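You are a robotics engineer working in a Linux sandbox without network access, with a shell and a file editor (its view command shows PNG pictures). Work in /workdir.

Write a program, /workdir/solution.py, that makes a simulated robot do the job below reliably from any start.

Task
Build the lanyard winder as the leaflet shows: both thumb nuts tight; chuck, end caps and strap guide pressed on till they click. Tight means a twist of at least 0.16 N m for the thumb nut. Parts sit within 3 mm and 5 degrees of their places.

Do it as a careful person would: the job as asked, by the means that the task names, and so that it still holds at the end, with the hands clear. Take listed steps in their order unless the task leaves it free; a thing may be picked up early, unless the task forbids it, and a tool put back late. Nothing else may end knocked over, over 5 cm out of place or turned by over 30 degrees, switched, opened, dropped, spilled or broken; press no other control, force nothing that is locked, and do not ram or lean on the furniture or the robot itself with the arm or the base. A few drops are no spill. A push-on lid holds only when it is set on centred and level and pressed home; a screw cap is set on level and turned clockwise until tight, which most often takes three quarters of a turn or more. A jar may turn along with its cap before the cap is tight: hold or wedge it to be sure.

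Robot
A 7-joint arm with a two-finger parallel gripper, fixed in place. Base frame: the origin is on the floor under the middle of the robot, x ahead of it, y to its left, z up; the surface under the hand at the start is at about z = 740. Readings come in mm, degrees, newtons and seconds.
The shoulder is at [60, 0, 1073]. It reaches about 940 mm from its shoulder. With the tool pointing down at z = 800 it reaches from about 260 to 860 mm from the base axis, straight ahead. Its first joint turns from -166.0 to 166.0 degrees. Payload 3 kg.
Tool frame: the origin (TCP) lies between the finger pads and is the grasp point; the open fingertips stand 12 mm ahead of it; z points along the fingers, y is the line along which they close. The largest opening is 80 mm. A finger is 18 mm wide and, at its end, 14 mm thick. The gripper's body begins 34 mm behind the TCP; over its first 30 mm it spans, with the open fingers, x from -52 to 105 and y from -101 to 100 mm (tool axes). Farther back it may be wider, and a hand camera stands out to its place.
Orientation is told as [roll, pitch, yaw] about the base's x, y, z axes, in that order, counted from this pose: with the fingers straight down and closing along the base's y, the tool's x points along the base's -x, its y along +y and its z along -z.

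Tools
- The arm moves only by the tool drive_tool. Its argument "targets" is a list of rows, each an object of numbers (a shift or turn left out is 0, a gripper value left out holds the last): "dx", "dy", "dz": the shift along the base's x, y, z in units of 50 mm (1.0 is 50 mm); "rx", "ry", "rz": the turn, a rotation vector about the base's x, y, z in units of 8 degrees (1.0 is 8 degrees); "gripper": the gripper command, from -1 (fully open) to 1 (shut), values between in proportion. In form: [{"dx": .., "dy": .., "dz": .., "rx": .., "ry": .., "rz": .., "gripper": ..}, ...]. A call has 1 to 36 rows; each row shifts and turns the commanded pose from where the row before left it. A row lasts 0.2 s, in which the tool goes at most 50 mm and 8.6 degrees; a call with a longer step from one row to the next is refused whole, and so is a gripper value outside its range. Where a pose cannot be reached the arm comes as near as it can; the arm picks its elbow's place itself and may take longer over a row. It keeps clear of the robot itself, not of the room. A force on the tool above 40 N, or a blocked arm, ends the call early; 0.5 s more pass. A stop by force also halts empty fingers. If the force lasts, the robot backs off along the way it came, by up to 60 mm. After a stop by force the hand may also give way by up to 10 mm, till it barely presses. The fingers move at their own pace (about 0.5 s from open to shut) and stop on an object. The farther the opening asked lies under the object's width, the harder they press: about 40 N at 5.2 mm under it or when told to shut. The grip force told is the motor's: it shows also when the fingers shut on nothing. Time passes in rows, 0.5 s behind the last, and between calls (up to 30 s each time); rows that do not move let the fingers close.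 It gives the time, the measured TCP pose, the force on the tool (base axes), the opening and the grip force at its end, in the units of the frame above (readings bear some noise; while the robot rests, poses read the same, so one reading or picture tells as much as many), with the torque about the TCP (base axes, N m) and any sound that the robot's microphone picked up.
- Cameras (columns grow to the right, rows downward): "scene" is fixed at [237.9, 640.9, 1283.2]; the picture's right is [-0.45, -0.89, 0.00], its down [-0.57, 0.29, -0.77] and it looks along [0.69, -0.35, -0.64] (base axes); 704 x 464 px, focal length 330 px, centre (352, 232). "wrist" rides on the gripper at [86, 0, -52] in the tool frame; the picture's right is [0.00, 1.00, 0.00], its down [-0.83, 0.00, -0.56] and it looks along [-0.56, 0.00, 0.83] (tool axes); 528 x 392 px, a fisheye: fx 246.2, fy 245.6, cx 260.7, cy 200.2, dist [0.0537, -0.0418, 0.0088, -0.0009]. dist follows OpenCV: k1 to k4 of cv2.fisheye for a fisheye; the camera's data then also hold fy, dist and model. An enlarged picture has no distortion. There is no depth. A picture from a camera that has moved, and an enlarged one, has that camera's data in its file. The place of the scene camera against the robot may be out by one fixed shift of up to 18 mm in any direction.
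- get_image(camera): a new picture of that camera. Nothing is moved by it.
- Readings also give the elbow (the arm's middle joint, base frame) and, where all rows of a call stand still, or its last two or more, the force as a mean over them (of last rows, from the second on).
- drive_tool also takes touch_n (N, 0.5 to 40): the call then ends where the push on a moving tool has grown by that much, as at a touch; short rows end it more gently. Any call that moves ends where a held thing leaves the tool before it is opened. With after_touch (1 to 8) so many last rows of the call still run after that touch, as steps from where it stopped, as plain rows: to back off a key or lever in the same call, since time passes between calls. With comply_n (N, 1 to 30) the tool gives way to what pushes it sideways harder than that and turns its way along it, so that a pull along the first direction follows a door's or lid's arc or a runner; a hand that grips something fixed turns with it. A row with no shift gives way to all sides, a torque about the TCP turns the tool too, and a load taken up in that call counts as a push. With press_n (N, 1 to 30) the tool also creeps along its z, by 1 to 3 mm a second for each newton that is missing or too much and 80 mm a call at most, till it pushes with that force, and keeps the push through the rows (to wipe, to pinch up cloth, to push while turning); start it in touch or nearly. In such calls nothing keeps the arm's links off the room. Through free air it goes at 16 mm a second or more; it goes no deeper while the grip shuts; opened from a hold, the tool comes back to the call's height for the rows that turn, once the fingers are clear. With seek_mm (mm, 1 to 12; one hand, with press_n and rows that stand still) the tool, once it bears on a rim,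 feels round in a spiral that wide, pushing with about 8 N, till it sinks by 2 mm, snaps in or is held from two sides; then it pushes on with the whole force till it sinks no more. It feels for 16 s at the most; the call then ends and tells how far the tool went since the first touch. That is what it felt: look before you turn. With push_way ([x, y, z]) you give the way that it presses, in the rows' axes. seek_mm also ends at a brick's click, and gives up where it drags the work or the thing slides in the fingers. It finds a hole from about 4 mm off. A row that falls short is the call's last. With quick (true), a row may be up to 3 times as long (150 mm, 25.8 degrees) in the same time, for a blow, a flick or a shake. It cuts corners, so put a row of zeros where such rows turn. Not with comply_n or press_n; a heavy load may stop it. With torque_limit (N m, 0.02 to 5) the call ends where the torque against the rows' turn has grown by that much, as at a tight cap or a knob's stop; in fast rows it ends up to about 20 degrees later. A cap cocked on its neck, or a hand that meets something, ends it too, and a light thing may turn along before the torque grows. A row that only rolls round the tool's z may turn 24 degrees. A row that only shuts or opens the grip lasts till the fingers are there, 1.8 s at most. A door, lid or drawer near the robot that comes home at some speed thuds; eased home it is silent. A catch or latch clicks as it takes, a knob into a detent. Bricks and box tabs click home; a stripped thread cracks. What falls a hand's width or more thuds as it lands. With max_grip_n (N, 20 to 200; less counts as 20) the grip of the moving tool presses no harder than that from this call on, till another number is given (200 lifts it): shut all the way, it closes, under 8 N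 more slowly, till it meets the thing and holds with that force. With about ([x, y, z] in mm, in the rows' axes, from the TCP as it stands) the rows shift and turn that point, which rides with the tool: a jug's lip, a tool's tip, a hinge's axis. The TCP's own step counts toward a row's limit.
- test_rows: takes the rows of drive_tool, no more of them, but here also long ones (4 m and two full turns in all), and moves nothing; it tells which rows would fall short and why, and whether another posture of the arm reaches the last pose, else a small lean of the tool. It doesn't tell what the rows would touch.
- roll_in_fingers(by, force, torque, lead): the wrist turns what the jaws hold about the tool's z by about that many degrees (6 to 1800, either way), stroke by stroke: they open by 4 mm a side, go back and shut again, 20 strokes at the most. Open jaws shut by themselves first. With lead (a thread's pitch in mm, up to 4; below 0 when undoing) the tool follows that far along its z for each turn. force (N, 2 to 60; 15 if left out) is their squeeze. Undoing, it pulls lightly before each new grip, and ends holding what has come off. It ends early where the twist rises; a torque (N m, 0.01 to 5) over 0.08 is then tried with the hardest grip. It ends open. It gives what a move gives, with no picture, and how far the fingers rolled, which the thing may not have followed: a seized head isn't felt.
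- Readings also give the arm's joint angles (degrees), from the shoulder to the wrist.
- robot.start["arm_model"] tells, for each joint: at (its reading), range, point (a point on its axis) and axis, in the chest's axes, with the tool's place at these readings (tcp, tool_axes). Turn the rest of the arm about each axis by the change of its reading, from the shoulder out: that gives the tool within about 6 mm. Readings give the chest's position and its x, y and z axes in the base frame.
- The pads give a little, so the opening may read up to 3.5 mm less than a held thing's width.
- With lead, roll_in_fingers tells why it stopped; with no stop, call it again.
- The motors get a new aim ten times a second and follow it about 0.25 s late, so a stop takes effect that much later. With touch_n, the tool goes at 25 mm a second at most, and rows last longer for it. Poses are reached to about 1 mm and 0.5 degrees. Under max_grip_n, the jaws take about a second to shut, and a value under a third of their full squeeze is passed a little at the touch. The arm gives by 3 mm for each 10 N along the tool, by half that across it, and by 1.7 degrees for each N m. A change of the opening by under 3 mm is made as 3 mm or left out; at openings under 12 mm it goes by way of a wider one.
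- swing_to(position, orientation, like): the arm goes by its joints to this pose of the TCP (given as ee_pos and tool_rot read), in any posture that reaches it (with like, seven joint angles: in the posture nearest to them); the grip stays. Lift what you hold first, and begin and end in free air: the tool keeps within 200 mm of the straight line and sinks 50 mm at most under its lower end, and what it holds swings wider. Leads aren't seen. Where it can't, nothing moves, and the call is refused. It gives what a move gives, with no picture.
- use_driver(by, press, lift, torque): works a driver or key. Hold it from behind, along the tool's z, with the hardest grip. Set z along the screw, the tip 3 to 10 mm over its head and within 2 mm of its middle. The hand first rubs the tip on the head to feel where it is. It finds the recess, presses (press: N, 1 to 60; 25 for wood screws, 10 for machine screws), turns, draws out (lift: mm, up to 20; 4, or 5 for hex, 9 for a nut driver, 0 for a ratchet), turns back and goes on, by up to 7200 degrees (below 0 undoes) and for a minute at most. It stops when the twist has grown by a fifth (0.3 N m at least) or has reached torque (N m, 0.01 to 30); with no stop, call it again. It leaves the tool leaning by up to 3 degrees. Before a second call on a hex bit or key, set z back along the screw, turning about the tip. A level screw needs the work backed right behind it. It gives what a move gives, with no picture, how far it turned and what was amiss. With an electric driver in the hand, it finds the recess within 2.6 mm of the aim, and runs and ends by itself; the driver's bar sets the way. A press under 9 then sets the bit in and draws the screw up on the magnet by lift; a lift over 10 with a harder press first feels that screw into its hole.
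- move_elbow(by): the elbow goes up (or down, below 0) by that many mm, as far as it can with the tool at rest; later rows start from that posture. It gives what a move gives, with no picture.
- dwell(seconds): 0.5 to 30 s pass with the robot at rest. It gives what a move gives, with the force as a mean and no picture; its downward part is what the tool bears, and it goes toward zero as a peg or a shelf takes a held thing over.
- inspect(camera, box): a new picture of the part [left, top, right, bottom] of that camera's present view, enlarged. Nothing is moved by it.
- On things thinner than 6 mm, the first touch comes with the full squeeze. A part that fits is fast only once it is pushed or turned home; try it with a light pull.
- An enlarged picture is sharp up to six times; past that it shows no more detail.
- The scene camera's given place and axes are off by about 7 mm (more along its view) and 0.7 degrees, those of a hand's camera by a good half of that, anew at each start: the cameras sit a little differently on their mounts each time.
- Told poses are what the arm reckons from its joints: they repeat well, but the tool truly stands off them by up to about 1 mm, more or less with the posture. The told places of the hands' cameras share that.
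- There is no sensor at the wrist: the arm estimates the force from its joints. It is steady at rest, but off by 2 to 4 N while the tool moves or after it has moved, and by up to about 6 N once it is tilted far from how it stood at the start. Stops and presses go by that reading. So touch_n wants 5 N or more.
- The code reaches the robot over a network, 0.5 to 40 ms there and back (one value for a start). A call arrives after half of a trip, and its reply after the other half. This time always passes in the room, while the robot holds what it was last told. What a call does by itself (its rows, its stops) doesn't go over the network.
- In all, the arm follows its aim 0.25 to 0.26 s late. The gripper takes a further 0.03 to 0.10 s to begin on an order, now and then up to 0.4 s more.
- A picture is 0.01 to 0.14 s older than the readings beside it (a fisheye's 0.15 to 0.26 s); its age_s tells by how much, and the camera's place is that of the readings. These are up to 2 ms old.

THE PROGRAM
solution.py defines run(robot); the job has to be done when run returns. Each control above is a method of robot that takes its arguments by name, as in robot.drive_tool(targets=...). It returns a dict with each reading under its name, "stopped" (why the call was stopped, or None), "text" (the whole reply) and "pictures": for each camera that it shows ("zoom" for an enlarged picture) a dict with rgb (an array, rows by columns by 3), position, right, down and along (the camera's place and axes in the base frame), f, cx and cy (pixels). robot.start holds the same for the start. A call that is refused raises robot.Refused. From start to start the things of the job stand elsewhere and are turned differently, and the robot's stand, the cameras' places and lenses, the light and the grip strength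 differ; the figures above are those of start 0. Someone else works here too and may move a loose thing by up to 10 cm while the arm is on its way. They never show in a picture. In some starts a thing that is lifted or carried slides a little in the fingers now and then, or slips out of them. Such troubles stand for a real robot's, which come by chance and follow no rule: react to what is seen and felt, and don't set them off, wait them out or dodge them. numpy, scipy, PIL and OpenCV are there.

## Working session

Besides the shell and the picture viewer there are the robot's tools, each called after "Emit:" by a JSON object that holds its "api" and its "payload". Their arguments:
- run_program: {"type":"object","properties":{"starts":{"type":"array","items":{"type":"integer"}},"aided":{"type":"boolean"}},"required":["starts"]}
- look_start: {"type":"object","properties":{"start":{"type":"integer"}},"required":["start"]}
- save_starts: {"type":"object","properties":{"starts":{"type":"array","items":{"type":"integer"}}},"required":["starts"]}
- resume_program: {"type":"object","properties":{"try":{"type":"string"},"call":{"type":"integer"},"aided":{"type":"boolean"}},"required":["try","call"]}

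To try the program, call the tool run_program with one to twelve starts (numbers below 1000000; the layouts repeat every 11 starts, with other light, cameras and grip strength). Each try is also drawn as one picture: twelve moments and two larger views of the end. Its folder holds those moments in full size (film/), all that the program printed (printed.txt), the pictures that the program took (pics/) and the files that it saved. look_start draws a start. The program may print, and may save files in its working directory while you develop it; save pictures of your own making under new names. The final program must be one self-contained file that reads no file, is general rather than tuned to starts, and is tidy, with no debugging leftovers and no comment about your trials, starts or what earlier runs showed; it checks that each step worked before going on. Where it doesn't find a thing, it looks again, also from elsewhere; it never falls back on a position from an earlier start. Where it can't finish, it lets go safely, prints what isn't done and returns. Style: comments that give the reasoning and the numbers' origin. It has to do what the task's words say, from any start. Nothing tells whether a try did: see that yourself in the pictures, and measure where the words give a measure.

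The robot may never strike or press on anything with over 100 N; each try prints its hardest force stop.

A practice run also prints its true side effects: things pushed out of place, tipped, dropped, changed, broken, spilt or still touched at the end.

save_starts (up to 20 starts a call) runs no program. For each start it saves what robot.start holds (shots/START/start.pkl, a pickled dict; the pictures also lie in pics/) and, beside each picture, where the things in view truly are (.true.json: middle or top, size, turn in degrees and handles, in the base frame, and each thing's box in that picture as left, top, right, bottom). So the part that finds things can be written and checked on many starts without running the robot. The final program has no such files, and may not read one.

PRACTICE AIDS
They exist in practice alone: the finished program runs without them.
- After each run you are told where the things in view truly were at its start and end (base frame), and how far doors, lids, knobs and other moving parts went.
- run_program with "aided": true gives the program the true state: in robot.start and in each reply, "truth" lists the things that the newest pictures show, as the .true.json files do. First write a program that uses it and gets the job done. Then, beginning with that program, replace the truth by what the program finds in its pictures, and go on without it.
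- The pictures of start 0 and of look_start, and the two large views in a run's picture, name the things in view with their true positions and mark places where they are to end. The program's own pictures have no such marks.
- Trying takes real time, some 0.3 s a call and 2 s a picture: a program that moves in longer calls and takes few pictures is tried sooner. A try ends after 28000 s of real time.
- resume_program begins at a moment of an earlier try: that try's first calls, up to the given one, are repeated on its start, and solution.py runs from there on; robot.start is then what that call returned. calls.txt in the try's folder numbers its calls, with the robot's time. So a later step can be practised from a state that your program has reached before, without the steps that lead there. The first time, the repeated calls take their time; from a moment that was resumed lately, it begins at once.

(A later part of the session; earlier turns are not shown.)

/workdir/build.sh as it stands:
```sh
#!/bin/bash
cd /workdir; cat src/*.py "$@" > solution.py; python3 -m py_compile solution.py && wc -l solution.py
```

```bash
cd /workdir && cat src/70_plans.py; cat lg; ./build.sh dev/h.py; python -c "import ast;ast.parse(open('solution.py').read())"
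```

```text
# ---------------------------------------------------------------- planning

# Where an upright part is held, as (the TCP's height over its foot, its width there). The fingertips,
# 12.2 mm ahead, stay just above the table, a gear's disc, the roller's lower flange or the chuck's
# shoulder. Bush and strap guide are held high, so that the palm clears the posts and the end caps.
HOLDS = {BUSH: (16.0, 22), CRANK: (24.0, 25.8), WHITE: (24.0, 25.8), BLUE: (24.0, 25.8), NUT: (17.0, 29.5),
         CHUCK: (34.5, 12.5), ROLLER: (17.5, 22), CAP: (15.0, 16), GUIDE: (30.0, 20)}
# Where a part that is not upright is held, as (a height on its axis, its width there), and how far
# from upright it may be let go: under half the angle at which it would tip.
SIDE_HOLDS = {BUSH: (5.5, 22, 20), WHITE: (5, 53, 25), BLUE: (5, 47, 25), NUT: (9, 29.5, 20), CHUCK: (33, 70, 13),
              ROLLER: (14, 22, 10), CAP: (8, 16, 15), GUIDE: (24, 20, 10)}
LEAST_GAP = 2.5
PUSH_FITS = (CHUCK, CAP, GUIDE)
# A thumb nut sinks by 1.5 mm a turn. It is tightened to 0.3 N m, since the twist is read to about 0.1 N m
# and 0.16 N m are asked for; the pads slip at about 0.5 N m.
LEAD, TWIST, STROKE = 1.5, 0.3, 110


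class Step:
    """A part to fit: on which post, the height of that post's top, and that of the part's foot once home."""

    def __init__(self, kind, where, post, entry, foot):
        self.kind, self.post, self.entry, self.foot, self.rise = kind, post, entry, foot, entry - foot
        self.name = f'{kind.name} on {where}'


STEPS = (
    [Step(BUSH, f'gear post {k + 1}', GEAR_POSTS[k], entry, 14) for k, entry in enumerate((62, 62, 49))]
    + [Step(kind, f'gear post {k + 1}', GEAR_POSTS[k], entry, 25)
       for k, (kind, entry) in enumerate(((CRANK, 62), (WHITE, 62), (BLUE, 49)))]
    + [Step(NUT, f'gear post {k + 1}', GEAR_POSTS[k], 62, 50.3) for k in (0, 1)]
    + [Step(CHUCK, 'the blue gear', GEAR_POSTS[2], 57, 49)]
    + [Step(ROLLER, f'roller post {k + 1}', post, 110, 72) for k, post in enumerate(ROLLER_POSTS)]
    + [Step(CAP, f'roller post {k + 1}', post, 110, 101) for k, post in enumerate(ROLLER_POSTS)]
    + [Step(GUIDE, 'the square post', GUIDE_POST, 70, 60)])


class Grasp:
    """A way to take a part: the tool's pose, the part's width there and the opening to come in with.

    If the part is only to be set down elsewhere, `drop` is its pose as it is let go and `rest` its pose
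    after that, `lack` degrees further on.
    """

    def __init__(self, tool, width, opening):
        self.tool, self.width, self.opening = tool, width, opening
        self.drop = self.rest = None
        self.cost = self.lack = 0.0


def clear_of(tool, floor, opening):
    """The tool's pose, raised as far as the fingertips need to stay 1.5 mm over a floor."""
    lowest = tool[2, 3] + tool[2, 2] * 12.2 - abs(tool[2, 0]) * 9 - abs(tool[2, 1]) * (opening / 2 + 14.5)
    return raised(tool, max(0.0, floor + 1.5 - lowest))


def boxes_round(kind, pose):
    """Boxes in the tool's frame round a held part, in slices, since it may stand aslant of the fingers."""
    points = apply(pose, kind.cloud)
    slices = [points[abs(points[:, 0] - x) < 11] for x in np.arange(points[:, 0].min() + 8, points[:, 0].max() + 8, 16)]
    return np.array([np.c_[part.min(0), part.max(0)] for part in slices if len(part)])


def gripped(part, tool):
    """A part's pose in the tool's frame once the jaws have shut and so have squared it."""
    pose = inverse(tool) @ part.pose
    if part.upright or tilt_of(part.pose) > 160:
        return turn(*np.degrees(np.cross(pose[:3, 2], unit(pose[:3, 2] * [1, 0, 1])))) @ pose
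    return pose


def hover_over(part, grasp):
    """The pose over a grasp from which the part is looked at: the fingertips are 12 mm above it."""
    return clear_of(grasp.tool, part.top + 12, grasp.opening)


def seat_yaws(scene, step):
    """The turns against the plate in which a part may sit: as the leaflet shows, and gears in mesh."""
    kind = step.kind
    if not kind.period:
        return np.arange(0, 360, 10.0)
    first = 0.0
    if kind in (WHITE, BLUE):
        # The gears stand in a row along x: where the last one has a tooth, this one needs a gap.
        last = next(part for part in reversed(scene.mounted) if part.kind.teeth)
        teeth = heading((inverse(scene.plate) @ last.pose)[:, 0]) * last.kind.teeth.count
        first = 180 + (180 - wrap(teeth)) / kind.teeth.count
    return first + np.arange(round(360 / kind.period)) * kind.period


def cramp(gap):
    """What a narrow gap counts against a plan; 14 mm are plenty."""
    return 2 * (14 - np.minimum(gap, 14))


def best_seat(scene, step, in_hand, opening):
    """The seat that suits hand and arm best for a part held at `in_hand`, and its cost; None if there is none."""
    seats = np.array([scene.plate @ shift(*step.post, step.foot) @ turn(z=yaw) for yaw in seat_yaws(scene, step)])
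    tools = seats @ inverse(in_hand)
    boxes = hand_boxes(opening, HOLDS[step.kind][1])
    boxes[:2, 2, 1] -= 8  # The fingertips are meant to end close over the plate, the gears or a roller.
    gaps = np.minimum(*(scene.clearance(raised(tools, rise), boxes, step.post)
                        for rise in (0, step.rise + 14)))
    costs = np.where(gaps < LEAST_GAP, np.inf, cramp(gaps) + Posture(tools, scene.shoulder).strain)
    return (seats[costs.argmin()] if costs.min() < np.inf else None), costs.min()


def best_turn(scene, step, tool, boxes, sweep=0):
    """The tool's pose turned about the post to where it has most room while it sweeps clockwise; or None."""
    tools = np.array([moved_to(turn(z=-yaw) @ tool, tool[:3, 3]) for yaw in range(0, 360, 10)])
    gaps = scene.clearance(tools, boxes, step.post)
    costs = np.where(gaps < LEAST_GAP, np.inf, cramp(gaps) + Posture(tools, scene.shoulder).strain)
    costs = np.mean([np.roll(costs, -k) for k in range(sweep // 10 + 1)], 0)
    return tools[costs.argmin()] if costs.min() < np.inf else None


def roomy(scene, part, grasps):
    """Those of a part's grasps that leave room all the way down; the easiest come first."""
    for share in (0, 0.5, 1):
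        if not grasps:
            return []
        tools = np.array([moved_to(grasp.tool, grasp.tool[:3, 3] * (1 - share) + hover_over(part, grasp)[:3, 3] * share)
                          for grasp in grasps])
        gaps, sizes = np.zeros(len(grasps)), np.array([(grasp.opening, grasp.width) for grasp in grasps])
        for opening, width in np.unique(sizes, axis=0):
            alike = np.all(sizes == (opening, width), 1)
            # The crank's handle counts as an obstacle, so jaws that are to close on it are checked while open.
            gaps[alike] = scene.clearance(tools[alike], hand_boxes(opening, None if part.kind is CRANK else width), part)
        for grasp, gap, strain in zip(grasps, gaps, Posture(tools, scene.shoulder).strain):
            grasp.cost = max(grasp.cost, cramp(gap) + strain + 0.3 * (180 - tilt_of(grasp.tool)))
        grasps = [grasp for grasp, gap in zip(grasps, gaps) if gap >= LEAST_GAP]
    return sorted(grasps, key=lambda grasp: grasp.cost)


def grasps_of(part, leans, rolls=(0,), play=14, pitch=10, anyhow=False):
    """The ways to close on a part: leaning and rolled by these angles, with this play between the jaws.

    Round parts are tried every `pitch` degrees. A lying part is taken across and the crank wheel by its hub;
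    `anyhow` also allows the one to be taken end on and the other by its handle.
    """
    kind, grasps = part.kind, []
    yaws = np.arange(0, 360, pitch if kind.teeth or not kind.period else kind.period) + heading(part.pose[:, 0])
    height, width = (HOLDS if part.upright else SIDE_HOLDS)[kind][:2]
    if part.upright:
        holds = [((0, 0, height), width, yaws + 90 * (kind is CHUCK))]
        holds += [(HANDLE.at + (0, 0, 41), 12.4, yaws)] * (anyhow and kind is CRANK)
    elif tilt_of(part.pose) > 160:
        holds = [((0, 0, height), width, yaws)]
    else:
        yaws = heading(part.pose[:, 2]) + np.array([0, 180])
        length = np.ptp(apply(part.pose, kind.hull) @ unit(part.pose[:3, 2] * [1, 1, 0]))
        holds = [((0, 0, height), width, yaws)] + [(kind.middle, length, yaws + 90)] * anyhow
    floor = part.bottom + (10 if part.upright and kind.teeth else 1.2)
    for point, width, yaws in holds:
        # The roller's jaws have to pass its upper flange.
        opening = min(width + play + 5 * (kind is ROLLER), 80)
        for yaw, lean, roll in itertools.product(yaws, leans, rolls):
            # On an upright part the middle of the fingertips stays at the same height for any lean.
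            sink = 12.2 * (1 - math.cos(math.radians(lean))) * part.upright
            tool = raised(tool_pose(apply(part.pose, point), yaw, lean), -sink) @ turn(x=roll)
            grasps.append(Grasp(clear_of(tool, floor, opening), width, opening))
    return grasps


def plan_to_fit(scene, part, step):
    """A grasp from above with which the part can go on to its post, or None."""
    best = None
    for grasp in roomy(scene, part, grasps_of(part, (0, -5, 5, -10, 10)))[:40] if part.upright else []:
        if best and (grasp.cost + 4 >= best.cost or not part.kind.period):
            break
        grasp.cost += best_seat(scene, step, gripped(part, grasp.tool), grasp.opening - 6)[1]
        if grasp.cost < (best.cost if best else np.inf):
            best = grasp
    return best


def free_places(scene, part):
    """Places on the table with room for the hand all round, within easy reach; the best come first."""
    places = apply(scene.plate, [(x, y, 0) for x in range(-480, 481, 30) for y in range(-320, 61, 30)])
    points = scene.obstacles(part)[0]
    tall = points[:, 2] > scene.table + 52
    room = np.minimum(cdist(places[:, :2], points[~tall, :2]).min(1), cdist(places[:, :2], points[tall, :2]).min(1) - 60)
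    room = np.minimum(room, scene.within_ends(places) - 100) - part.kind.radius
    reach = np.linalg.norm((places - scene.shoulder)[:, :2], axis=1)
    cost = abs(reach - 560) / 4 - np.minimum(room, 110) + np.linalg.norm(places - part.middle, axis=1) / 25
    chosen = []
    for k in np.argsort(cost):
        if room[k] > 20 and len(chosen) < 5 and all(np.linalg.norm(places[k] - other) > 70 for other in chosen):
            chosen.append(places[k])
    return chosen


def grounded(part, spin):
    """The part's pose once it is turned by `spin` and set on a floor at the origin."""
    pose = spin @ shift(*-part.middle) @ part.pose
    return raised(pose, -apply(pose, part.kind.hull)[:, 2].min())


def swung(part, tool, angle):
    """The same for a turn about the jaws' closing line."""
    return grounded(part, turn(*tool[:3, 1] * angle))


def turn_overs(part):
    """Grasps with which the hand can bring a part upright, or from its head on to its side."""
    kind, tilt, grasps = part.kind, tilt_of(part.pose), []
    most = SIDE_HOLDS[kind][2]
    for grasp in grasps_of(part, np.arange(-54, 55, 3)):
        if tilt > 160:
            angles = [180 - kind.lying, kind.lying - 180]
        else:
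            angles = [math.copysign(tilt, np.cross(part.pose[:3, 2], [0, 0, 1]) @ grasp.tool[:3, 1])]
        for angle, lack in itertools.product(angles, (0, most / 2, most)):
            drop = swung(part, grasp.tool, angle - math.copysign(lack, angle))
            release = clear_of(drop @ inverse(part.pose) @ grasp.tool, 0, 0)
            if apply(release, HAND_CORNERS)[..., 2].min() > LEAST_GAP:
                option = Grasp(part.pose @ inverse(drop) @ release, grasp.width, grasp.opening)
                option.drop, option.rest, option.lack = drop, swung(part, grasp.tool, angle), lack
                grasps.append(option)
                break
    return grasps


def plan_to_set_down(scene, part, grasps, goes_on):
    """The first of these grasps with which the part can be set down so that it `goes_on`, or None."""
    places = free_places(scene, part)
    for grasp, place in itertools.product(grasps[:8], places):
        frames = np.array([shift(*place) @ turn(z=yaw) for yaw in range(0, 360, 15)])
        tools = frames @ grasp.drop @ inverse(gripped(part, grasp.tool))
        gaps = np.minimum(*(scene.clearance(raised(tools, rise), hand_boxes(grasp.opening, grasp.width), part)
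                            for rise in (0, 60)))
        for k in np.argsort(Posture(tools, scene.shoulder).strain + cramp(gaps))[:12]:
            if gaps[k] >= LEAST_GAP and goes_on(frames[k] @ grasp.rest):
                grasp.drop, grasp.rest = frames[k] @ grasp.drop, frames[k] @ grasp.rest
                return grasp
    return None


def plan(scene, part, step, depth=2):
    """The next grasp of a part on its way to its post: to fit it, to turn it over, or to bring it nearer."""
    def goes_on(pose):
        before = part.pose
        part.put(pose)
        further = plan(scene, part, step, 0 if part.upright else 1)
        part.put(before)
        return further is not None

    grasp = plan_to_fit(scene, part, step)
    if grasp is None and depth > 0 and not part.upright:
        options = sorted(roomy(scene, part, turn_overs(part)), key=lambda option: option.cost + 0.5 * option.lack)
        grasp = plan_to_set_down(scene, part, options, goes_on)
    # In a tight spot the jaws come in narrower and may be rolled a little; the part then rolls with them.
    for fineness in ({}, {'rolls': (0, -6, 6) if part.upright else (0,), 'play': 9, 'pitch': 6}):
        if grasp is None and depth > 1:
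            options = roomy(scene, part, grasps_of(part, np.arange(-45, 46, 5), anyhow=True, **fineness))[:8]
            for option in options:
                option.drop = option.rest = swung(part, option.tool, 0)
            grasp = plan_to_set_down(scene, part, options, goes_on)
    return grasp


def route(scene, start, goal, boxes):
    """Legs from one pose to another as (end, row length in mm), as low and direct as leaves room; or None."""
    hub = apply(scene.plate, (0, -60, 0))
    ends = np.minimum(scene.clearance([start, goal], boxes), 15)
    ends[ends == -99] = 0
    tried = {}

    def pace(first, last):
        """The row length for a leg, or 0: 15 mm of room are asked for, except over and near an end that has less."""
        key = np.round([first, last], 2).tobytes()
        if key not in tried:
            poses = np.array(glide(first, last, scene.shoulder, 16))
            gaps = scene.clearance(poses, boxes)
            away = np.array([np.linalg.norm((poses - end)[:, :2, 3], axis=1) for end in (start, goal)])
            wanted = np.minimum(15, (np.maximum(0.8 * ends - 1, ends - 2.5)[:, None] + 0.03 * np.maximum(away - 50, 0)).min(0))
            # An awkward posture at the start must not keep the arm from leaving it.
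            leaving = (gaps == -99) & (np.linalg.norm((poses - start)[:, :3, 3], axis=1) < 60)
            tried[key] = 0 if np.any((gaps < wanted) & ~leaving) else float(np.clip(4 + 2 * gaps.min(), 12, 45))
        return tried[key]

    def way_out(pose, height, share, climb):
        """Up by `climb` at most, or back along the fingers, then up to `height`, drawn in by a share and righted."""
        first = raised(pose, np.clip(scene.table + height - pose[2, 3], 0, climb)) if climb else pose @ shift(z=-130)
        tilt, yaw = tilt_and_yaw(pose, scene.shoulder)
        point = first[:3, 3] + share * (hub - first[:3, 3])
        point[2] = max(scene.table + height, first[2, 3])
        return [first, shift(*point) @ turn(*tilt * max(0, 1 - 2 * share)) @ turn(z=yaw) @ DOWN]

    exits = [(0, 400), (0.15, 400), (0.5, 400), (0.15, 15), (0.5, 15), (0, 0), (0.5, 0)]
    ways = itertools.product((95, 130, 165, 225, 315), exits, exits)
    for height, out, back in sorted(ways, key=lambda way: way[0] + sum(200 * share - climb / 10 for share, climb in way[1:])):
        stops = [start]
        for pose in (*way_out(start, height, *out), *way_out(goal, height, *back)[::-1], goal):
            if not np.allclose(pose, stops[-1], atol=0.01):
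                stops.append(pose)
        legs = list(zip(stops, stops[1:]))
        # The legs at the ends are shared by many ways, so they are tried first.
        if all(pace(*leg) for leg in legs[:2] + legs[::-1]):
            return [(last, pace(first, last)) for first, last in legs]
    return None


def aimed_at(point, distance, yaw, lean):
    """The tool's pose at which the camera looks at a point from this far."""
    pose = tool_pose((0, 0, 0), yaw, lean)
    return moved_to(pose, point - apply(pose @ TOLD_MOUNT, (0, 0, distance)))


def viewpoints(scene, point, distance, boxes, variant=0):
    """Poses with room to spare from which the camera sees a point past the leaflet; `variant` varies the side."""
    bearing = heading(point - scene.shoulder) + (0, 40, -40)[variant % 3]
    leaflet = apply(scene.leaflet, LEAFLET_CLOUD)
    for farther, lean, yaw in itertools.product((1, 1.3, 1.6), (10, -8, -25), (0, 30, -30, 60, -60)):
        pose = aimed_at(point, farther * distance, bearing + yaw, lean)
        eye = (pose @ TOLD_MOUNT)[:3, 3]
        if scene.clearance([pose], boxes)[0] > 20 and cdist(np.linspace(point, eye, 20)[2:], leaflet).min() > 22:
            yield pose


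#!/bin/bash
# lg RUN [from-pattern] : compact log
f=$(ls -d /workdir/runs/$1*|head -1)/log.txt
if [ -n "$2" ]; then sed -n "/$2/,/${3:-ZZZZ}/p" $f; else cat $f; fi | grep -v 'inspect$\|dwell.*0.5\|== state' | sed 's/ @j.*//; s/np.float64//g' | cut -c1-${W:-260}
1943 solution.py
```

Emit:
{"api": "run_program", "payload": {"starts": [41,51]}}

```text
start 41: the program ran to its end; ended at 1100 s after 485 calls; force stops 0; side effects: none; picture: runs/020_start41/film.png
truly, at the start (base frame, mm): brass bush middle [625.0, -52.0, 745.0], turned 127.0 degrees; brass bush middle [775.0, -41.0, 745.0], turned -21.0 degrees; brass bush middle [553.0, -131.0, 745.0], turned -16.0 degrees; crank wheel middle [900.0, -221.0, 765.0], turned -62.0 degrees; white gear middle [889.0, -14.0, 752.0], turned -124.0 degrees; blue gear middle [707.0, 74.0, 756.0], turned -145.0 degrees; guide roller middle [718.0, -373.0, 754.0], turned 51.0 degrees; guide roller middle [382.0, -632.0, 754.0], turned 89.0 degrees; guide roller middle [416.0, -532.0, 754.0], turned -87.0 degrees; thumb nut middle [472.0, -211.0, 747.0], turned -110.0 degrees; thumb nut middle [340.0, -347.0, 747.0], turned -70.0 degrees; card chuck middle [337.0, -703.0, 752.0], turned 144.0 degrees; end cap middle [673.0, -441.0, 747.0], turned -24.0 degrees; end cap middle [458.0, -642.0, 747.0], turned -144.0 degrees; end cap middle [467.0, -495.0, 747.0], turned -103.0 degrees; strap guide middle [205.0, -548.0, 750.0], turned 43.0 degrees
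truly, at the end (base frame, mm): crank wheel middle [699.0, -246.0, 790.0], turned -134.0 degrees; white gear middle [644.0, -302.0, 777.0], turned 56.0 degrees; blue gear middle [612.0, -335.0, 781.0], turned 74.0 degrees; guide roller middle [718.0, -373.0, 754.0], turned 51.0 degrees; guide roller middle [382.0, -632.0, 754.0], turned 89.0 degrees; guide roller middle [416.0, -532.0, 754.0], turned -87.0 degrees; thumb nut middle [699.0, -246.0, 797.0], turned -95.0 degrees; thumb nut middle [340.0, -347.0, 747.0], turned -70.0 degrees; card chuck middle [337.0, -703.0, 752.0], turned 144.0 degrees; end cap middle [673.0, -441.0, 747.0], turned -24.0 degrees; end cap middle [458.0, -642.0, 747.0], turned -144.0 degrees; end cap middle [467.0, -495.0, 747.0], turned -103.0 degrees; strap guide middle [205.0, -548.0, 750.0], turned 43.0 degrees; winder base middle [622.0, -324.0, 795.0], turned -135.0 degrees; winder leaflet middle [756.0, -542.0, 873.0], turned -135.0 degrees
crank wheel on gear post 1: the crank wheel left the fingers
crank wheel on gear post 1: the crank wheel is no longer where it was seen
Stopped: the thumb nut is on its post, but would not go home. Not done: thumb nut on gear post 1; thumb nut on gear post 2; chuck on the blue gear; roller on roller post 1; roller on roller post 2; roller on roller post 3; end cap on roller post 1; end cap on roller post 2; end cap on roller post 3; strap guide on the square post
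real 1172 cpu 44

start 51: the program ran to its end; ended at 1221 s after 505 calls; force stops 0; side effects: none; picture: runs/020_start51/film.png
truly, at the start (base frame, mm): brass bush middle [469.0, 515.0, 745.0], turned -144.0 degrees; brass bush middle [506.0, 335.0, 745.0], turned -45.0 degrees; brass bush middle [731.0, 358.0, 745.0], turned 111.0 degrees; crank wheel middle [636.0, 556.0, 765.0], turned 143.0 degrees; white gear middle [408.0, 427.0, 752.0], turned -14.0 degrees; blue gear middle [449.0, 657.0, 756.0], turned 51.0 degrees; guide roller middle [729.0, 214.0, 754.0], turned -96.0 degrees; guide roller middle [464.0, 278.0, 754.0], turned -79.0 degrees; guide roller middle [744.0, 46.0, 754.0], turned -162.0 degrees; thumb nut middle [486.0, 118.0, 747.0], turned -176.0 degrees; thumb nut middle [606.0, -143.0, 747.0], turned 125.0 degrees; card chuck middle [688.0, -178.0, 752.0], turned -29.0 degrees; end cap middle [740.0, 157.0, 747.0], turned 136.0 degrees; end cap middle [738.0, 119.0, 747.0], turned -129.0 degrees; end cap middle [624.0, -258.0, 747.0], turned -46.0 degrees; strap guide middle [676.0, -298.0, 750.0], turned -123.0 degrees
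truly, at the end (base frame, mm): crank wheel middle [618.0, 320.0, 790.0], turned -89.0 degrees; white gear middle [618.0, 241.0, 777.0], turned 12.0 degrees; blue gear middle [619.0, 196.0, 781.0], turned -90.0 degrees; guide roller middle [729.0, 214.0, 754.0], turned -96.0 degrees; guide roller middle [464.0, 278.0, 754.0], turned -79.0 degrees; guide roller middle [744.0, 46.0, 754.0], turned -162.0 degrees; thumb nut middle [618.0, 320.0, 797.0], turned -156.0 degrees; thumb nut middle [619.0, 241.0, 797.0], turned 166.0 degrees; card chuck middle [688.0, -178.0, 752.0], turned -29.0 degrees; end cap middle [740.0, 157.0, 747.0], turned 136.0 degrees; end cap middle [738.0, 119.0, 747.0], turned -129.0 degrees; end cap middle [624.0, -258.0, 747.0], turned -46.0 degrees; strap guide middle [676.0, -298.0, 750.0], turned -123.0 degrees; winder base middle [619.0, 210.0, 795.0], turned -90.0 degrees; winder leaflet middle [870.0, 297.0, 873.0], turned -91.0 degrees
crank wheel on gear post 1: the crank wheel is no longer where it was seen
Stopped: the thumb nut is on its post, but would not go home. Not done: thumb nut on gear post 2; chuck on the blue gear; roller on roller post 1; roller on roller post 2; roller on roller post 3; end cap on roller post 1; end cap on roller post 2; end cap on roller post 3; strap guide on the square post
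real 1330 cpu 34
```

```bash
cd /workdir && W=330 ./lg 020_start41 '===== thumb nut' | head -90
```

```text
===== thumb nut on gear post 1 real 345 cpu 39
  #285 d {1} t391 P612.1 -335.4 833.7 R-0.1 4.4 -122.1 F-1.3 -1.1 -3.1 T0.04 -0.13 -0.06 w49.9/0  
  #286 d {14} t394 P435.5 -192.7 940.6 R-0.1 9.8 -26.7 F1.2 0.1 -3.2 T-0.04 0.07 0.08 w49.9/0  
take_in [('thumb nut', [473.0, -211.0, 747.0], 0, (1.27))]
pick thumb nut [ 472.67 -210.89  747.31] lean 5 cost 7 
  #289 d {1} t397 P435.7 -192.6 940.6 R0.1 10.0 -26.9 F1.5 0.3 -3.5 T-0.07 0.22 0.02 w43.7/0  
  #290 d {3} t398 P473.3 -211.0 835.0 R0.2 5.1 -10.1 F-2.6 -0.7 -1.0 T0.01 -0.26 0.02 w43.7/0  
  #291 d {2} t399 P473.0 -210.6 780.9 R0.2 5.0 -10.1 F-1.6 -0.5 -0.5 T-0.01 -0.23 0.19 w43.7/0  
  #294 d {1 touch_n: 10} t402 P471.8 -211.6 777.6 R0.2 5.0 -10.0 F-0.7 -0.9 -0.1 T0.18 -0.05 0.16 w43.7/0  
  #295 d {4 touch_n: 10} t403 P472.3 -211.7 761.7 R0.1 5.0 -10.0 F-0.4 0.3 1.2 T-0.17 -0.01 0.1 w43.7/0  
  #296 d {5 touch_n: 6.0} t404 P472.1 -211.9 757.0 R0.1 5.0 -10.0 F-1.1 -0.5 0.9 T0.01 -0.11 0.15 w43.7/0  
  #297 d {1} t405 P472.1 -211.9 757.1 R0.1 5.0 -10.0 F-1.2 -0.5 1.1 T-0.01 -0.1 0.15 w28.9/26  
  #298 d {6} t407 P471.7 -211.5 791.2 R0.2 5.0 -10.0 F0.8 -0.3 -2.7 T0.03 -0.02 0.0 w28.9/26  
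picked True [ 472.04 -211.27  747.47]
  #299 d {1} t408 P471.3 -211.6 834.5 R0.1 5.0 -10.0 F-0.2 0.3 -3.3 T-0.04 0.01 0.01 w28.9/26  
  #300 d {7} t410 P701.0 -247.1 834.6 R0.1 4.8 5.0 F-1.3 -0.2 -3.1 T-0.11 -0.17 -0.05 w28.9/26  
  #301 d {1} t411 P700.4 -247.0 832.7 R0.1 4.9 5.0 F-0.4 -0.3 -2.4 T-0.04 -0.07 -0.04 w28.9/26  
see_held 0.8396445293899991 shift [-0.45  0.01 -0.22] turn [ 0.02 -0.39  0.  ]
winder_in 0.67 [ 1.02 -0.02  0.07]
  #304 d {4 touch_n: 8} t413 P699.5 -247.6 826.5 R0.1 5.4 5.0 F-1.8 0.3 -0.5 T-0.01 -0.23 0.17 w28.9/26  
  #305 d {3 touch_n: 8} t414 P699.4 -248.0 822.0 R0.1 5.4 5.0 F-1.4 1.5 -0.5 T-0.19 -0.16 0.19 w28.9/26  
lined up thumb nut on gear post 1 uvz [-109.38   -0.02   50.37] tilt 0.0 yaw 150.0 home z 807.1
  #306 d {15 touch_n: 7} t417 P700.1 -247.7 814.5 R0.1 5.4 5.0 F-0.5 1.1 0.2 T-0.17 -0.11 0.22 w28.9/26 STOP stopped in row 9: the force on the tool changed by as much as was asked; the commanded pose now lies on the row's line, as far along as the tool got
  #307 d {1} t418 P698.9 -247.7 814.4 R0.1 5.4 5.0 F0.5 0.9 0.1 T-0.14 0.06 0.21 w37.8/0  
  #308 d {4} t419 P699.1 -247.7 833.6 R0.1 5.4 5.0 F0.1 0.2 -2.7 T-0.03 0.0 0.01 w37.8/0  
  #309 d {1} t420 P699.1 -247.7 833.6 R0.1 5.4 5.0 F0.2 0.2 -2.8 T-0.02 0.01 0.02 w49.5/0  
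winder_in 0.67 [ 0.93 -0.12  0.17]
see_mounted uvz [-109.59   -0.14   57.9 ] tilt 0.0 yaw 0.0 above 7.43 agree 0.87
  #312 d {1} t422 P699.1 -247.7 833.6 R0.1 5.4 5.0 F0.2 0.3 -2.8 T-0.04 0.0 0.02 w41.7/0  
  #313 d {1} t423 P699.2 -248.0 834.6 R0.1 5.4 5.0 F0.2 -0.2 -3.6 T0.04 0.08 0.02 w41.7/0  
  #314 d {12} t426 P698.7 -248.3 837.0 R-0.3 0.1 95.1 F-0.3 0.2 -1.1 T-0.08 -0.06 -0.09 w41.7/0  
  #315 d {8 touch_n: 8} t428 P699.4 -248.0 814.7 R-0.3 0.1 94.9 F-0.6 -0.4 -0.4 T-0.02 -0.12 0.12 w41.7/0  
  #316 roll_in_fingers {by: 110 force: 20 torque: 0.3 lead: 1.5} t436 P699.7 -247.5 814.4 R-0.2 -0.4 -14.8 F-0.5 0.1 -0.1 T-0.1 -0.14 0.03 w44.9/0  fingers rolled: 110.0 | strokes: 2
  #317 d {5} t437 P699.2 -247.8 814.7 R-0.3 0.8 94.9 F-0.5 1.4 -2.1 T-0.17 -0.15 0.13 w44.9/0  
  #318 d {1} t438 P699.2 -248.0 814.6 R0.2 0.3 94.7 F-0.3 1.0 -2.6 T-0.13 -0.06 0.12 w44.9/0  
  #319 roll_in_fingers {by: 110 force: 20 torque: 0.3 lead: 1.5} t445 P700.0 -247.7 814.6 R0.0 0.0 -15.3 F-0.5 0.1 -1.2 T-0.11 -0.14 0.09 w45.2/0  fingers rolled: 110.0 | strokes: 2
  #320 d {5} t446 P700.3 -247.9 814.7 R-0.4 0.3 95.4 F0.2 0.2 -2.4 T-0.08 0.1 0.14 w45.2/0  
  #321 d {1} t447 P700.2 -247.9 813.0 R-0.4 0.2 94.9 F0.5 0.2 -1.4 T-0.02 0.13 0.11 w45.2/0  
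  #322 roll_in_fingers {by: 110 force: 20 torque: 0.3 lead: 1.5} t455 P700.0 -247.6 812.9 R-0.2 0.0 -15.2 F-0.6 1.5 -0.6 T-0.16 -0.03 0.14 w45.2/0  fingers rolled: 110.0 | strokes: 2
  #323 d {5} t456 P700.1 -247.8 812.8 R0.2 0.1 95.2 F-0.1 1.9 -1.8 T-0.31 0.02 -0.06 w45.2/0  
  #324 d {1} t457 P700.2 -247.4 813.4 R0.3 0.1 94.9 F0.1 1.5 -2.2 T-0.2 0.05 -0.05 w45.2/0  
  #325 roll_in_fingers {by: 110 force: 20 torque: 0.3 lead: 1.5} t465 P700.3 -247.6 812.9 R0.2 0.0 -15.2 F-2.0 0.1 -2.7 T-0.08 -0.16 0.02 w44.9/0  fingers rolled: 110.0 | strokes: 2
  #326 d {5} t466 P700.0 -247.3 812.6 R0.0 -0.1 95.4 F-0.4 0.2 -1.4 T0.0 -0.07 0.03 w44.9/0  
  #327 d {1} t467 P700.1 -247.6 812.9 R-0.1 0.3 95.0 F-0.4 1.0 -1.6 T-0.11 0.0 0.07 w44.9/0  
  #328 roll_in_fingers {by: 110 force: 20 torque: 0.3 lead: 1.5} t474 P700.1 -247.7 812.5 R-0.1 -0.1 -15.2 F-0.2 1.2 -2.4 T-0.13 0.01 0.05 w45.2/0  fingers rolled: 110.0 | strokes: 2
  #329 d {5} t476 P700.0 -246.9 812.0 R-0.1 0.0 95.4 F-0.4 0.6 0.1 T-0.14 -0.03 0.04 w45.2/0  
  #330 d {1} t477 P699.6 -247.9 812.5 R-0.2 0.0 94.9 F-0.2 0.7 0.4 T-0.14 0.04 0.01 w45.2/0  
  #331 roll_in_fingers {by: 110 force: 20 torque: 0.3 lead: 1.5} t484 P699.8 -247.8 812.2 R0.0 -0.1 -15.0 F-0.9 0.1 -2.1 T-0.06 -0.15 -0.01 w45.2/0  fingers rolled: 110.0 | strokes: 2
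  #332 d {5} t485 P699.8 -247.6 811.7 R0.3 0.2 95.3 F-0.5 -0.2 -0.9 T-0.01 -0.12 -0.04 w45.2/0  
  #333 d {1} t486 P700.0 -247.7 812.0 R0.2 0.2 94.8 F-0.1 0.7 -0.4 T-0.1 -0.06 -0.02 w45.2/0  
  #334 roll_in_fingers {by: 110 force: 20 torque: 0.3 lead: 1.5} t493 P700.0 -247.4 811.8 R0.1 0.0 -15.1 F-2.5 -1.1 -1.5 T0.1 -0.28 0.08 w44.9/0  fingers rolled: 110.0 | strokes: 2
  #335 d {5} t495 P699.3 -248.1 811.7 R-0.1 -0.1 95.2 F-1.0 -0.5 -1.9 T-0.05 -0.08 0.0 w44.9/0  
  #336 d {1} t496 P699.7 -247.7 811.5 R-0.2 -0.1 95.0 F-0.9 -0.6 -1.8 T-0.03 -0.09 0.03 w44.9/0  
  #337 roll_in_fingers {by: 110 force: 20 torque: 0.3 lead: 1.5} t503 P699.8 -247.4 811.3 R0.1 -0.1 -15.4 F-2.0 -0.1 -1.3 T-0.09 -0.17 0.03 w45.2/0  fingers rolled: 110.0 | strokes: 2
  #338 d {5} t505 P699.7 -246.7 810.4 R-0.1 0.2 95.6 F-1.7 0.7 -2.1 T-0.17 -0.26 0.07 w45.2/0  
  #339 d {1} t506 P699.7 -246.9 810.8 R-0.1 0.1 95.1 F-1.8 0.7 -2.9 T-0.18 -0.25 0.0 w45.2/0  
  #340 roll_in_fingers {by: 110 force: 20 torque: 0.3 lead: 1.5} t513 P700.4 -247.5 810.4 R-0.1 -0.1 -14.8 F-0.6 1.7 -0.8 T-0.17 -0.01 0.09 w45.2/0  fingers rolled: 110.0 | strokes: 2
  #341 d {5} t514 P699.5 -247.9 809.8 R0.4 0.5 95.4 F-0.6 0.7 -1.1 T-0.12 0.01 0.12 w45.2/0  
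  #342 d {1} t515 P700.1 -248.5 811.0 R0.0 0.0 94.7 F-0.5 0.9 -0.9 T-0.17 0.01 0.0 w45.2/0  
  #343 roll_in_fingers {by: 110 force: 20 torque: 0.3 lead: 1.5} t523 P699.6 -247.5 810.8 R0.1 0.1 -15.4 F-1.2 -0.4 -1.6 T0.02 -0.19 -0.02 w44.9/0  fingers rolled: 110.0 | strokes: 2
  #344 d {5} t524 P699.8 -248.1 810.7 R-0.3 -0.2 95.2 F0.3 -0.5 -1.8 T0.06 0.01 0.0 w44.9/0  
  #345 d {1} t525 P699.6 -247.3 809.5 R-0.2 -0.1 94.9 F-0.4 -0.5 -2.3 T0.11 -0.14 0.01 w44.9/0  
  #346 roll_in_fingers {by: 110 force: 20 torque: 0.3 lead: 1.5} t532 P700.2 -247.6 809.4 R0.3 0.1 -15.2 F-0.7 0.1 0.1 T-0.09 -0.01 -0.04 w45.2/0  fingers rolled: 110.0 | strokes: 2
  #347 d {5} t534 P699.5 -247.5 809.3 R0.0 -0.5 95.5 F0.7 0.2 -1.7 T-0.05 0.04 0.13 w45.2/0  
  #348 d {1} t534 P700.6 -246.6 809.0 R-0.1 0.0 95.3 F-0.1 0.3 -1.8 T-0.06 -0.06 0.03 w45.2/0  
  #349 roll_in_fingers {by: 110 force: 20 torque: 0.3 lead: 1.5} t542 P700.3 -247.6 809.0 R0.0 0.0 -15.0 F-0.9 0.8 -2.8 T-0.09 -0.12 -0.06 w45.2/0  fingers rolled: 110.0 | strokes: 2
  #350 d {5} t543 P700.3 -247.9 808.7 R0.3 -0.1 95.4 F-0.4 0.4 -1.7 T0.03 0.09 0.04 w45.2/0  
  #351 d {1} t544 P700.4 -247.6 809.0 R0.3 -0.1 94.9 F-1.4 0.3 -2.1 T0.03 -0.04 -0.01 w45.2/0  
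  #352 roll_in_fingers {by: 110 force: 20 torque: 0.3 lead: 1.5} t552 P700.0 -247.6 808.8 R0.1 0.0 -15.4 F0.1 0.1 -1.0 T-0.01 0.0 0.02 w44.5/0  fingers rolled: 110.0 | strokes: 2
  #353 d {5} t553 P700.1 -247.5 809.0 R-0.2 0.1 95.2 F-0.2 0.7 -1.8 T-0.07 -0.04 -0.01 w44.5/0  
  #354 d {1} t554 P700.2 -247.2 808.8 R-0.2 0.1 95.0 F-0.1 0.6 -1.3 T-0.06 -0.01 -0.04 w44.5/0  
  #355 roll_in_fingers {by: 110 force: 20 torque: 0.3 lead: 1.5} t561 P700.2 -247.5 808.5 R-0.2 0.0 -15.1 F-2.3 0.8 -1.2 T-0.1 -0.25 0.02 w45.2/0  fingers rolled: 110.0 | strokes: 2
  #356 d {5} t563 P699.9 -247.8 808.3 R0.3 0.3 95.5 F0.5 -0.3 -1.1 T-0.06 0.08 -0.01 w45.2/0  
  #357 d {1} t563 P700.0 -247.8 808.5 R0.3 0.2 95.0 F0.3 0.3 -1.3 T-0.11 0.08 0.02 w45.2/0  
  #358 roll_in_fingers {by: 110 force: 20 torque: 0.3 lead: 1.5} t571 P700.1 -247.5 808.2 R0.1 0.0 -15.1 F-0.1 -0.3 -3.6 T0.11 -0.05 0.02 w45.2/0  fingers rolled: 110.0 | strokes: 2
  #359 d {5} t572 P700.6 -246.8 807.2 R0.0 0.2 95.7 F-0.5 0.9 -0.7 T-0.19 -0.09 0.08 w45.2/0  
  #360 d {1} t573 P700.6 -247.1 807.2 R0.0 0.2 95.2 F-0.3 0.9 -0.7 T-0.15 -0.01 0.13 w45.2/0  
  #361 roll_in_fingers {by: 110 force: 20 torque: 0.3 lead: 1.5} t581 P700.1 -247.3 806.9 R-0.2 0.0 -15.3 F-0.8 0.4 -2.5 T-0.08 -0.01 -0.02 w44.5/0  fingers rolled: 110.0 | strokes: 2
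  #362 d {5} t582 P699.5 -247.9 807.2 R0.5 0.2 95.4 F-0.6 -1.2 -1.5 T0.12 -0.07 0.0 w44.5/0  
  #363 d {1} t583 P700.5 -247.8 807.4 R0.0 0.1 95.1 F-1.0 -1.9 -2.0 T0.14 -0.19 0.02 w44.5/0  
  #364 roll_in_fingers {by: 110 force: 20 torque: 0.3 lead: 1.5} t590 P699.5 -247.5 806.7 R0.0 0.0 -15.1 F0.0 0.8 -3.5 T-0.14 0.03 0.07 w45.2/0  fingers rolled: 110.0 | strokes: 2
  #365 d {5} t592 P699.6 -247.3 806.7 R-0.1 0.4 95.4 F-1.0 -0.2 -1.7 T-0.01 -0.03 0.06 w45.2/0  
  #366 d {1} t593 P699.8 -247.4 807.0 R-0.2 0.4 95.1 F-0.6 0.3 -1.5 T-0.11 0.02 0.04 w45.2/0  
  #367 roll_in_fingers {by: 110 force: 20 torque: 0.3 lead: 1.5} t600 P699.9 -247.6 806.6 R-0.1 0.0 -15.2 F-1.1 -1.1 -0.2 T0.1 0.0 -0.06 w45.2/0  fingers rolled: 110.0 | strokes: 2
  #368 d {5} t602 P699.4 -247.8 807.1 R0.2 0.2 95.2 F1.1 -0.2 -1.1 T-0.1 0.14 -0.07 w45.2/0  
  #369 d {1} t602 P699.5 -247.6 807.2 R0.2 0.2 95.0 F1.0 -0.2 -1.1 T-0.14 0.16 -0.06 w45.2/0  
  #370 roll_in_fingers {by: 110 force: 20 torque: 0.3 lead: 1.5} t610 P699.7 -247.5 807.0 R-0.2 0.0 -15.0 F-0.8 0.5 -1.3 T-0.04 -0.09 0.03 w44.5/0  fingers rolled: 110.0 | strokes: 2
  #371 d {5} t611 P699.9 -248.0 806.7 R0.3 0.0 95.5 F-1.2 -0.2 -2.4 T0.02 0.01 0.05 w44.5/0  
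  #372 d {1} t612 P700.0 -247.7 806.7 R0.3 -0.1 95.0 F-1.1 0.2 -2.3 T0.0 0.0 0.06 w44.5/0  
  #373 roll_in_fingers {by: 110 force: 20 torque: 0.3 lead: 1.5} t620 P700.4 -247.5 805.8 R-0.1 0.1 -15.3 F-1.5 -0.2 -1.7 T-0.06 -0.16 0.05 w45.2/0  fingers rolled: 110.0 | strokes: 2
```

```bash
cd /workdir && W=300 ./lg 020_start41 '===== crank' '===== white' | cut -c1-230
```

```text
===== crank wheel on gear post 1 real 146 cpu 19
  #119 d {1} t159 P612.2 -334.7 834.5 R0.1 0.1 -114.7 F-0.3 -0.3 -2.7 T0.03 -0.01 0.05 w49.9/0  
  #120 d {14} t163 P804.4 -196.7 936.1 R-0.3 -7.9 -14.6 F-0.2 0.1 -1.5 T-0.06 0.02 0.01 w49.9/0  
take_in []
  #123 d {6} t167 P730.4 -300.8 1034.1 R0.0 -8.0 25.7 F-0.3 1.5 -1.0 T-0.24 -0.02 0.07 w49.9/0  
take_in [('crank wheel', [900.0, -221.0, 765.0], 0, (1.12)), ('white gear', [889.0, -14.0, 752.0], 0, (1.04))]
  #126 d {6} t172 P804.8 -195.8 936.3 R0.1 -7.9 -14.7 F-0.4 0.7 -2.0 T-0.14 -0.12 -0.02 w49.9/0  
take_in [('crank wheel', [899.0, -221.0, 765.0], 0, (1.12))]
pick crank wheel [ 899.49 -220.6   764.79] lean 15 cost 23 drop
  #129 d {1} t175 P804.7 -196.2 936.6 R0.1 -7.9 -15.1 F-0.7 0.3 -2.3 T-0.1 -0.12 -0.08 w26.9/0  
  #130 d {3} t176 P878.6 -183.1 834.4 R0.0 -15.0 -11.6 F0.5 -0.2 -2.6 T-0.05 0.05 -0.04 w26.9/0  
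  #131 d {1} t177 P878.9 -183.3 818.0 R0.0 -15.1 -11.6 F-0.1 -0.5 -1.4 T0.02 0.03 -0.04 w26.9/0  
  #134 d {2 touch_n: 10} t179 P878.8 -183.5 813.1 R0.0 -15.1 -11.6 F0.0 1.4 1.6 T-0.12 0.08 -0.09 w26.9/0  
  #135 d {7 touch_n: 10} t181 P879.1 -183.4 785.4 R0.0 -15.1 -11.7 F-0.3 0.1 -2.2 T-0.18 -0.07 0.07 w26.9/0  
  #136 d {5 touch_n: 6.0} t182 P879.4 -183.3 780.7 R0.0 -15.1 -11.6 F-1.1 -0.7 -0.9 T-0.12 -0.07 0.11 w26.9/0  
  #137 d {1} t183 P879.5 -183.3 780.7 R0.0 -15.1 -11.7 F-1.0 -0.6 -1.0 T-0.09 -0.13 0.13 w12.9/27  
  #138 d {7} t185 P878.9 -183.1 827.1 R0.0 -15.0 -11.7 F-1.4 -1.0 -3.8 T0.13 -0.16 0.03 w12.9/26  
picked True [ 899.61 -220.96  764.75]
  #139 d {1} t186 P878.5 -183.0 834.4 R0.0 -15.0 -11.7 F-1.6 -0.3 -3.9 T-0.02 -0.27 -0.08 w12.9/26  
  #140 d {27} t188 P796.5 -158.4 834.0 R-5.3 -4.3 39.7 F-0.5 0.8 -1.7 T-0.17 -0.19 0.06 w0.0/20 STOP stopped in row 8: the held thing left the tool; the commanded pose is now the measured one
PRINT crank wheel on gear post 1: the crank wheel left the fingers
  #142 d {1} t190 P796.4 -158.4 835.0 R-5.3 -4.3 39.7 F-1.1 0.7 -2.4 T-0.07 -0.22 0.09 w0.0/20  
  #143 d {9} t192 P721.3 -142.6 1013.6 R-0.2 10.1 -12.3 F0.6 1.1 -2.5 T-0.03 0.15 0.06 w0.0/21  
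take_in [('crank wheel', [824.0, -173.0, 765.0], 0, (1.13)), ('white gear', [889.0, -15.0, 752.0], 0, (1.12))]
===== crank wheel on gear post 1 real 171 cpu 24
  #146 d {2} t195 P783.8 -164.0 959.8 R0.3 10.0 -12.6 F-2.2 0.9 -0.6 T-0.08 -0.27 0.09 w0.0/20  
take_in [('crank wheel', [824.0, -173.0, 765.0], 0, (1.17))]
pick crank wheel [ 824.13 -172.92  764.85] lean 0 cost 7 
  #149 d {1} t198 P783.4 -164.1 958.7 R0.3 9.9 -12.6 F-1.6 0.7 -0.1 T-0.08 -0.28 0.04 w40.2/0  
  #150 d {3} t199 P823.4 -173.0 834.5 R0.0 0.0 -3.8 F-0.7 -0.1 -1.1 T-0.03 -0.07 0.05 w40.2/0  
  #151 d {1} t200 P824.0 -173.1 816.0 R0.0 -0.2 -3.8 F-1.5 -0.3 -1.6 T0.02 -0.15 0.01 w40.2/0  
PRINT crank wheel on gear post 1: the crank wheel is no longer where it was seen
  #155 d {1} t203 P823.7 -173.0 834.3 R0.0 -0.2 -3.8 F1.0 -1.3 -1.8 T0.14 0.13 0.02 w40.2/0  
  #156 d {5} t204 P748.3 -156.0 1013.5 R-0.2 9.8 -12.9 F0.9 0.0 -0.7 T-0.02 0.06 -0.06 w40.2/0  
take_in [('crank wheel', [879.0, -250.0, 765.0], 0, (1.15))]
===== crank wheel on gear post 1 real 181 cpu 26
  #159 d {3} t208 P783.9 -220.6 936.2 R-0.1 -7.6 -17.1 F-1.4 1.2 -0.4 T-0.14 -0.14 -0.11 w40.2/0  
take_in [('crank wheel', [878.0, -250.0, 765.0], 0, (1.08))]
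pick crank wheel [ 878.25 -249.64  764.88] lean 10 cost 20 drop
  #162 d {1} t211 P784.2 -220.8 936.5 R-0.1 -7.7 -17.1 F-1.8 0.8 -0.5 T-0.11 -0.17 -0.08 w26.1/0  
  #163 d {3} t212 P843.3 -226.9 835.8 R0.1 -10.0 -3.1 F-0.7 -0.2 -0.1 T-0.1 -0.04 -0.05 w26.1/0  
  #164 d {1} t213 P841.9 -225.9 816.5 R0.1 -10.0 -3.1 F0.3 -0.3 -1.8 T0.04 -0.05 0.04 w26.1/0  
  #167 d {2 touch_n: 10} t215 P842.1 -226.0 812.6 R0.1 -10.0 -3.6 F-0.4 -0.7 -1.2 T-0.01 -0.05 0.08 w26.1/0  
  #168 d {7 touch_n: 10} t217 P842.2 -226.0 785.6 R0.1 -10.0 -3.6 F-0.6 1.4 -0.3 T-0.11 -0.05 0.08 w26.1/0  
  #169 d {5 touch_n: 6.0} t219 P842.4 -225.9 780.8 R0.1 -10.0 -3.6 F-0.3 0.9 0.0 T-0.16 -0.01 0.09 w26.1/0  
  #170 d {1} t220 P842.4 -225.9 780.7 R0.1 -10.0 -3.6 F0.0 0.8 -0.1 T-0.12 0.08 0.02 w12.9/26  
  #171 d {7} t222 P842.4 -226.3 826.6 R0.1 -10.0 -3.7 F-1.5 0.5 -2.2 T-0.07 -0.13 0.05 w12.9/26  
picked True [ 878.17 -249.85  764.73]
  #172 d {1} t222 P842.5 -226.9 833.7 R0.2 -9.9 -3.6 F0.3 1.2 -3.1 T-0.24 0.06 -0.01 w12.9/26  
  #173 d {24} t228 P595.4 -87.4 834.1 R-0.2 -10.3 161.8 F-0.6 -1.7 -3.0 T0.15 -0.12 -0.04 w12.9/26  
  #174 move_elbow {by: 200} t229 P595.5 -87.2 835.1 R-0.2 -10.0 161.8 F-0.6 -1.3 -2.1 T0.08 -0.12 -0.01 w12.9/26  out of reach, approached as far as the arm can: row 1
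  #175 d {1} t230 P594.3 -88.3 809.7 R-0.2 -10.1 161.8 F-0.6 -1.3 -0.3 T0.03 -0.07 0.04 w12.9/26  
see_held 0.5035984411087544 shift [-0.12  0.21 -0.19] turn [-0.01 -0.18  0.04]
  #178 d {5 touch_n: 10} t233 P594.4 -88.7 786.8 R0.3 -9.8 161.7 F0.2 -0.9 -1.8 T-0.07 -0.06 0.1 w12.9/26  
  #179 d {7 touch_n: 5} t235 P594.5 -89.0 780.8 R0.1 -9.9 161.7 F-0.1 0.7 2.3 T0.01 0.03 0.18 w12.9/26  
  #180 d {1} t236 P593.7 -88.8 779.0 R0.1 -9.9 161.7 F0.3 1.8 -0.8 T-0.13 -0.1 0.14 w26.5/0  
  #181 d {6} t237 P594.0 -88.6 817.6 R0.1 -9.9 161.7 F-1.1 0.4 -2.8 T-0.17 -0.12 0.03 w26.5/0  
  #182 d {1} t238 P593.8 -88.5 834.9 R0.1 -9.9 161.7 F0.4 0.2 -4.0 T-0.01 0.09 -0.03 w26.5/0  
  #183 d {22} t243 P526.1 -50.9 957.8 R0.2 10.0 -6.3 F-1.5 1.4 -2.9 T-0.23 -0.18 0.11 w26.5/0  
take_in [('crank wheel', [566.0, -57.0, 765.0], 0, (1.08))]
pick crank wheel [565.96 -56.83 764.85] lean 0 cost 9 
  #186 d {1} t246 P526.2 -50.9 957.8 R0.2 10.0 -6.4 F-1.4 1.1 -3.2 T-0.19 -0.16 0.13 w39.8/0  
  #187 d {3} t247 P566.1 -56.7 834.5 R0.0 0.1 -17.8 F-0.5 -0.8 0.9 T0.1 -0.18 0.05 w39.8/0  
  #188 d {1} t248 P566.0 -56.8 814.9 R-0.1 0.1 -17.7 F-1.9 0.0 0.6 T-0.16 -0.28 0.03 w39.8/0  
  #191 d {1 touch_n: 10} t250 P566.1 -56.7 811.5 R0.0 0.1 -18.2 F-1.7 0.0 0.9 T-0.13 -0.14 -0.01 w39.8/0  
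  #192 d {11 touch_n: 10} t252 P565.9 -56.8 769.0 R-0.1 0.1 -18.2 F-0.8 -0.2 -0.9 T0.04 -0.12 0.0 w39.8/0  
  #193 d {5 touch_n: 6.0} t254 P565.7 -56.6 763.8 R0.0 0.1 -18.2 F-0.9 -0.1 1.3 T-0.06 -0.11 0.04 w39.8/0  
  #194 d {1} t255 P565.8 -56.6 763.8 R-0.1 0.1 -18.2 F-1.5 0.3 2.8 T0.07 -0.07 0.05 w25.7/26  
  #195 d {9} t257 P565.8 -56.7 825.6 R0.0 0.1 -18.2 F0.2 -0.3 -3.8 T0.07 0.03 -0.11 w25.7/26  
picked True [565.67 -56.6  764.91]
  #196 d {1} t258 P565.5 -56.9 834.4 R0.0 0.1 -18.2 F0.5 0.0 -3.5 T-0.03 0.05 0.04 w25.7/26  
  #197 d {12} t261 P699.9 -247.5 840.0 R-0.1 -0.3 74.8 F-1.0 0.6 -3.2 T-0.17 -0.1 0.03 w25.7/26  
see_held 0.5501314260377412 shift [ 0.22  0.09 -0.12] turn [-0.02  0.02  0.43]
winder_in 0.81 [ 0.91  0.43 -0.19]
  #200 d {4 touch_n: 8} t264 P699.7 -248.3 832.5 R-0.1 0.0 75.4 F-1.2 -0.2 -3.2 T-0.06 -0.08 0.03 w25.7/26  
  #201 d {3 touch_n: 8} t265 P699.8 -248.1 827.6 R-0.1 0.0 75.4 F-1.8 -0.5 -1.9 T0.01 -0.21 0.02 w25.7/26  
lined up crank wheel on gear post 1 uvz [-109.49    0.43   24.81] tilt 0.0 yaw 0.0 home z 788.4
  #202 d {35 touch_n: 7} t273 P700.2 -248.2 788.6 R-0.1 0.0 75.4 F-0.2 -0.4 0.9 T-0.01 -0.07 0.12 w25.7/26 STOP stopped in row 35: the force on the tool changed by as much as was asked; the commanded pose now lies on the row's lin
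  #203 d {1} t274 P700.2 -248.2 788.5 R-0.1 0.0 75.4 F0.1 -0.6 0.8 T0.01 -0.09 0.13 w33.5/0  
  #204 d {8} t276 P700.3 -247.8 843.1 R-0.1 0.0 75.4 F-1.0 0.3 -3.4 T-0.03 -0.08 -0.05 w33.5/0  
  #205 d {1} t277 P700.4 -247.8 843.2 R-0.1 0.0 75.4 F-1.0 0.3 -3.4 T-0.03 -0.08 -0.05 w49.5/0  
winder_in 0.80 [ 0.84  0.26 -0.05]
see_mounted uvz [-109.57    0.57   25.04] tilt 0.0 yaw 0.8 above 0.09 agree 0.65
===== white gear on gear post 2 real 240 cpu 30
```

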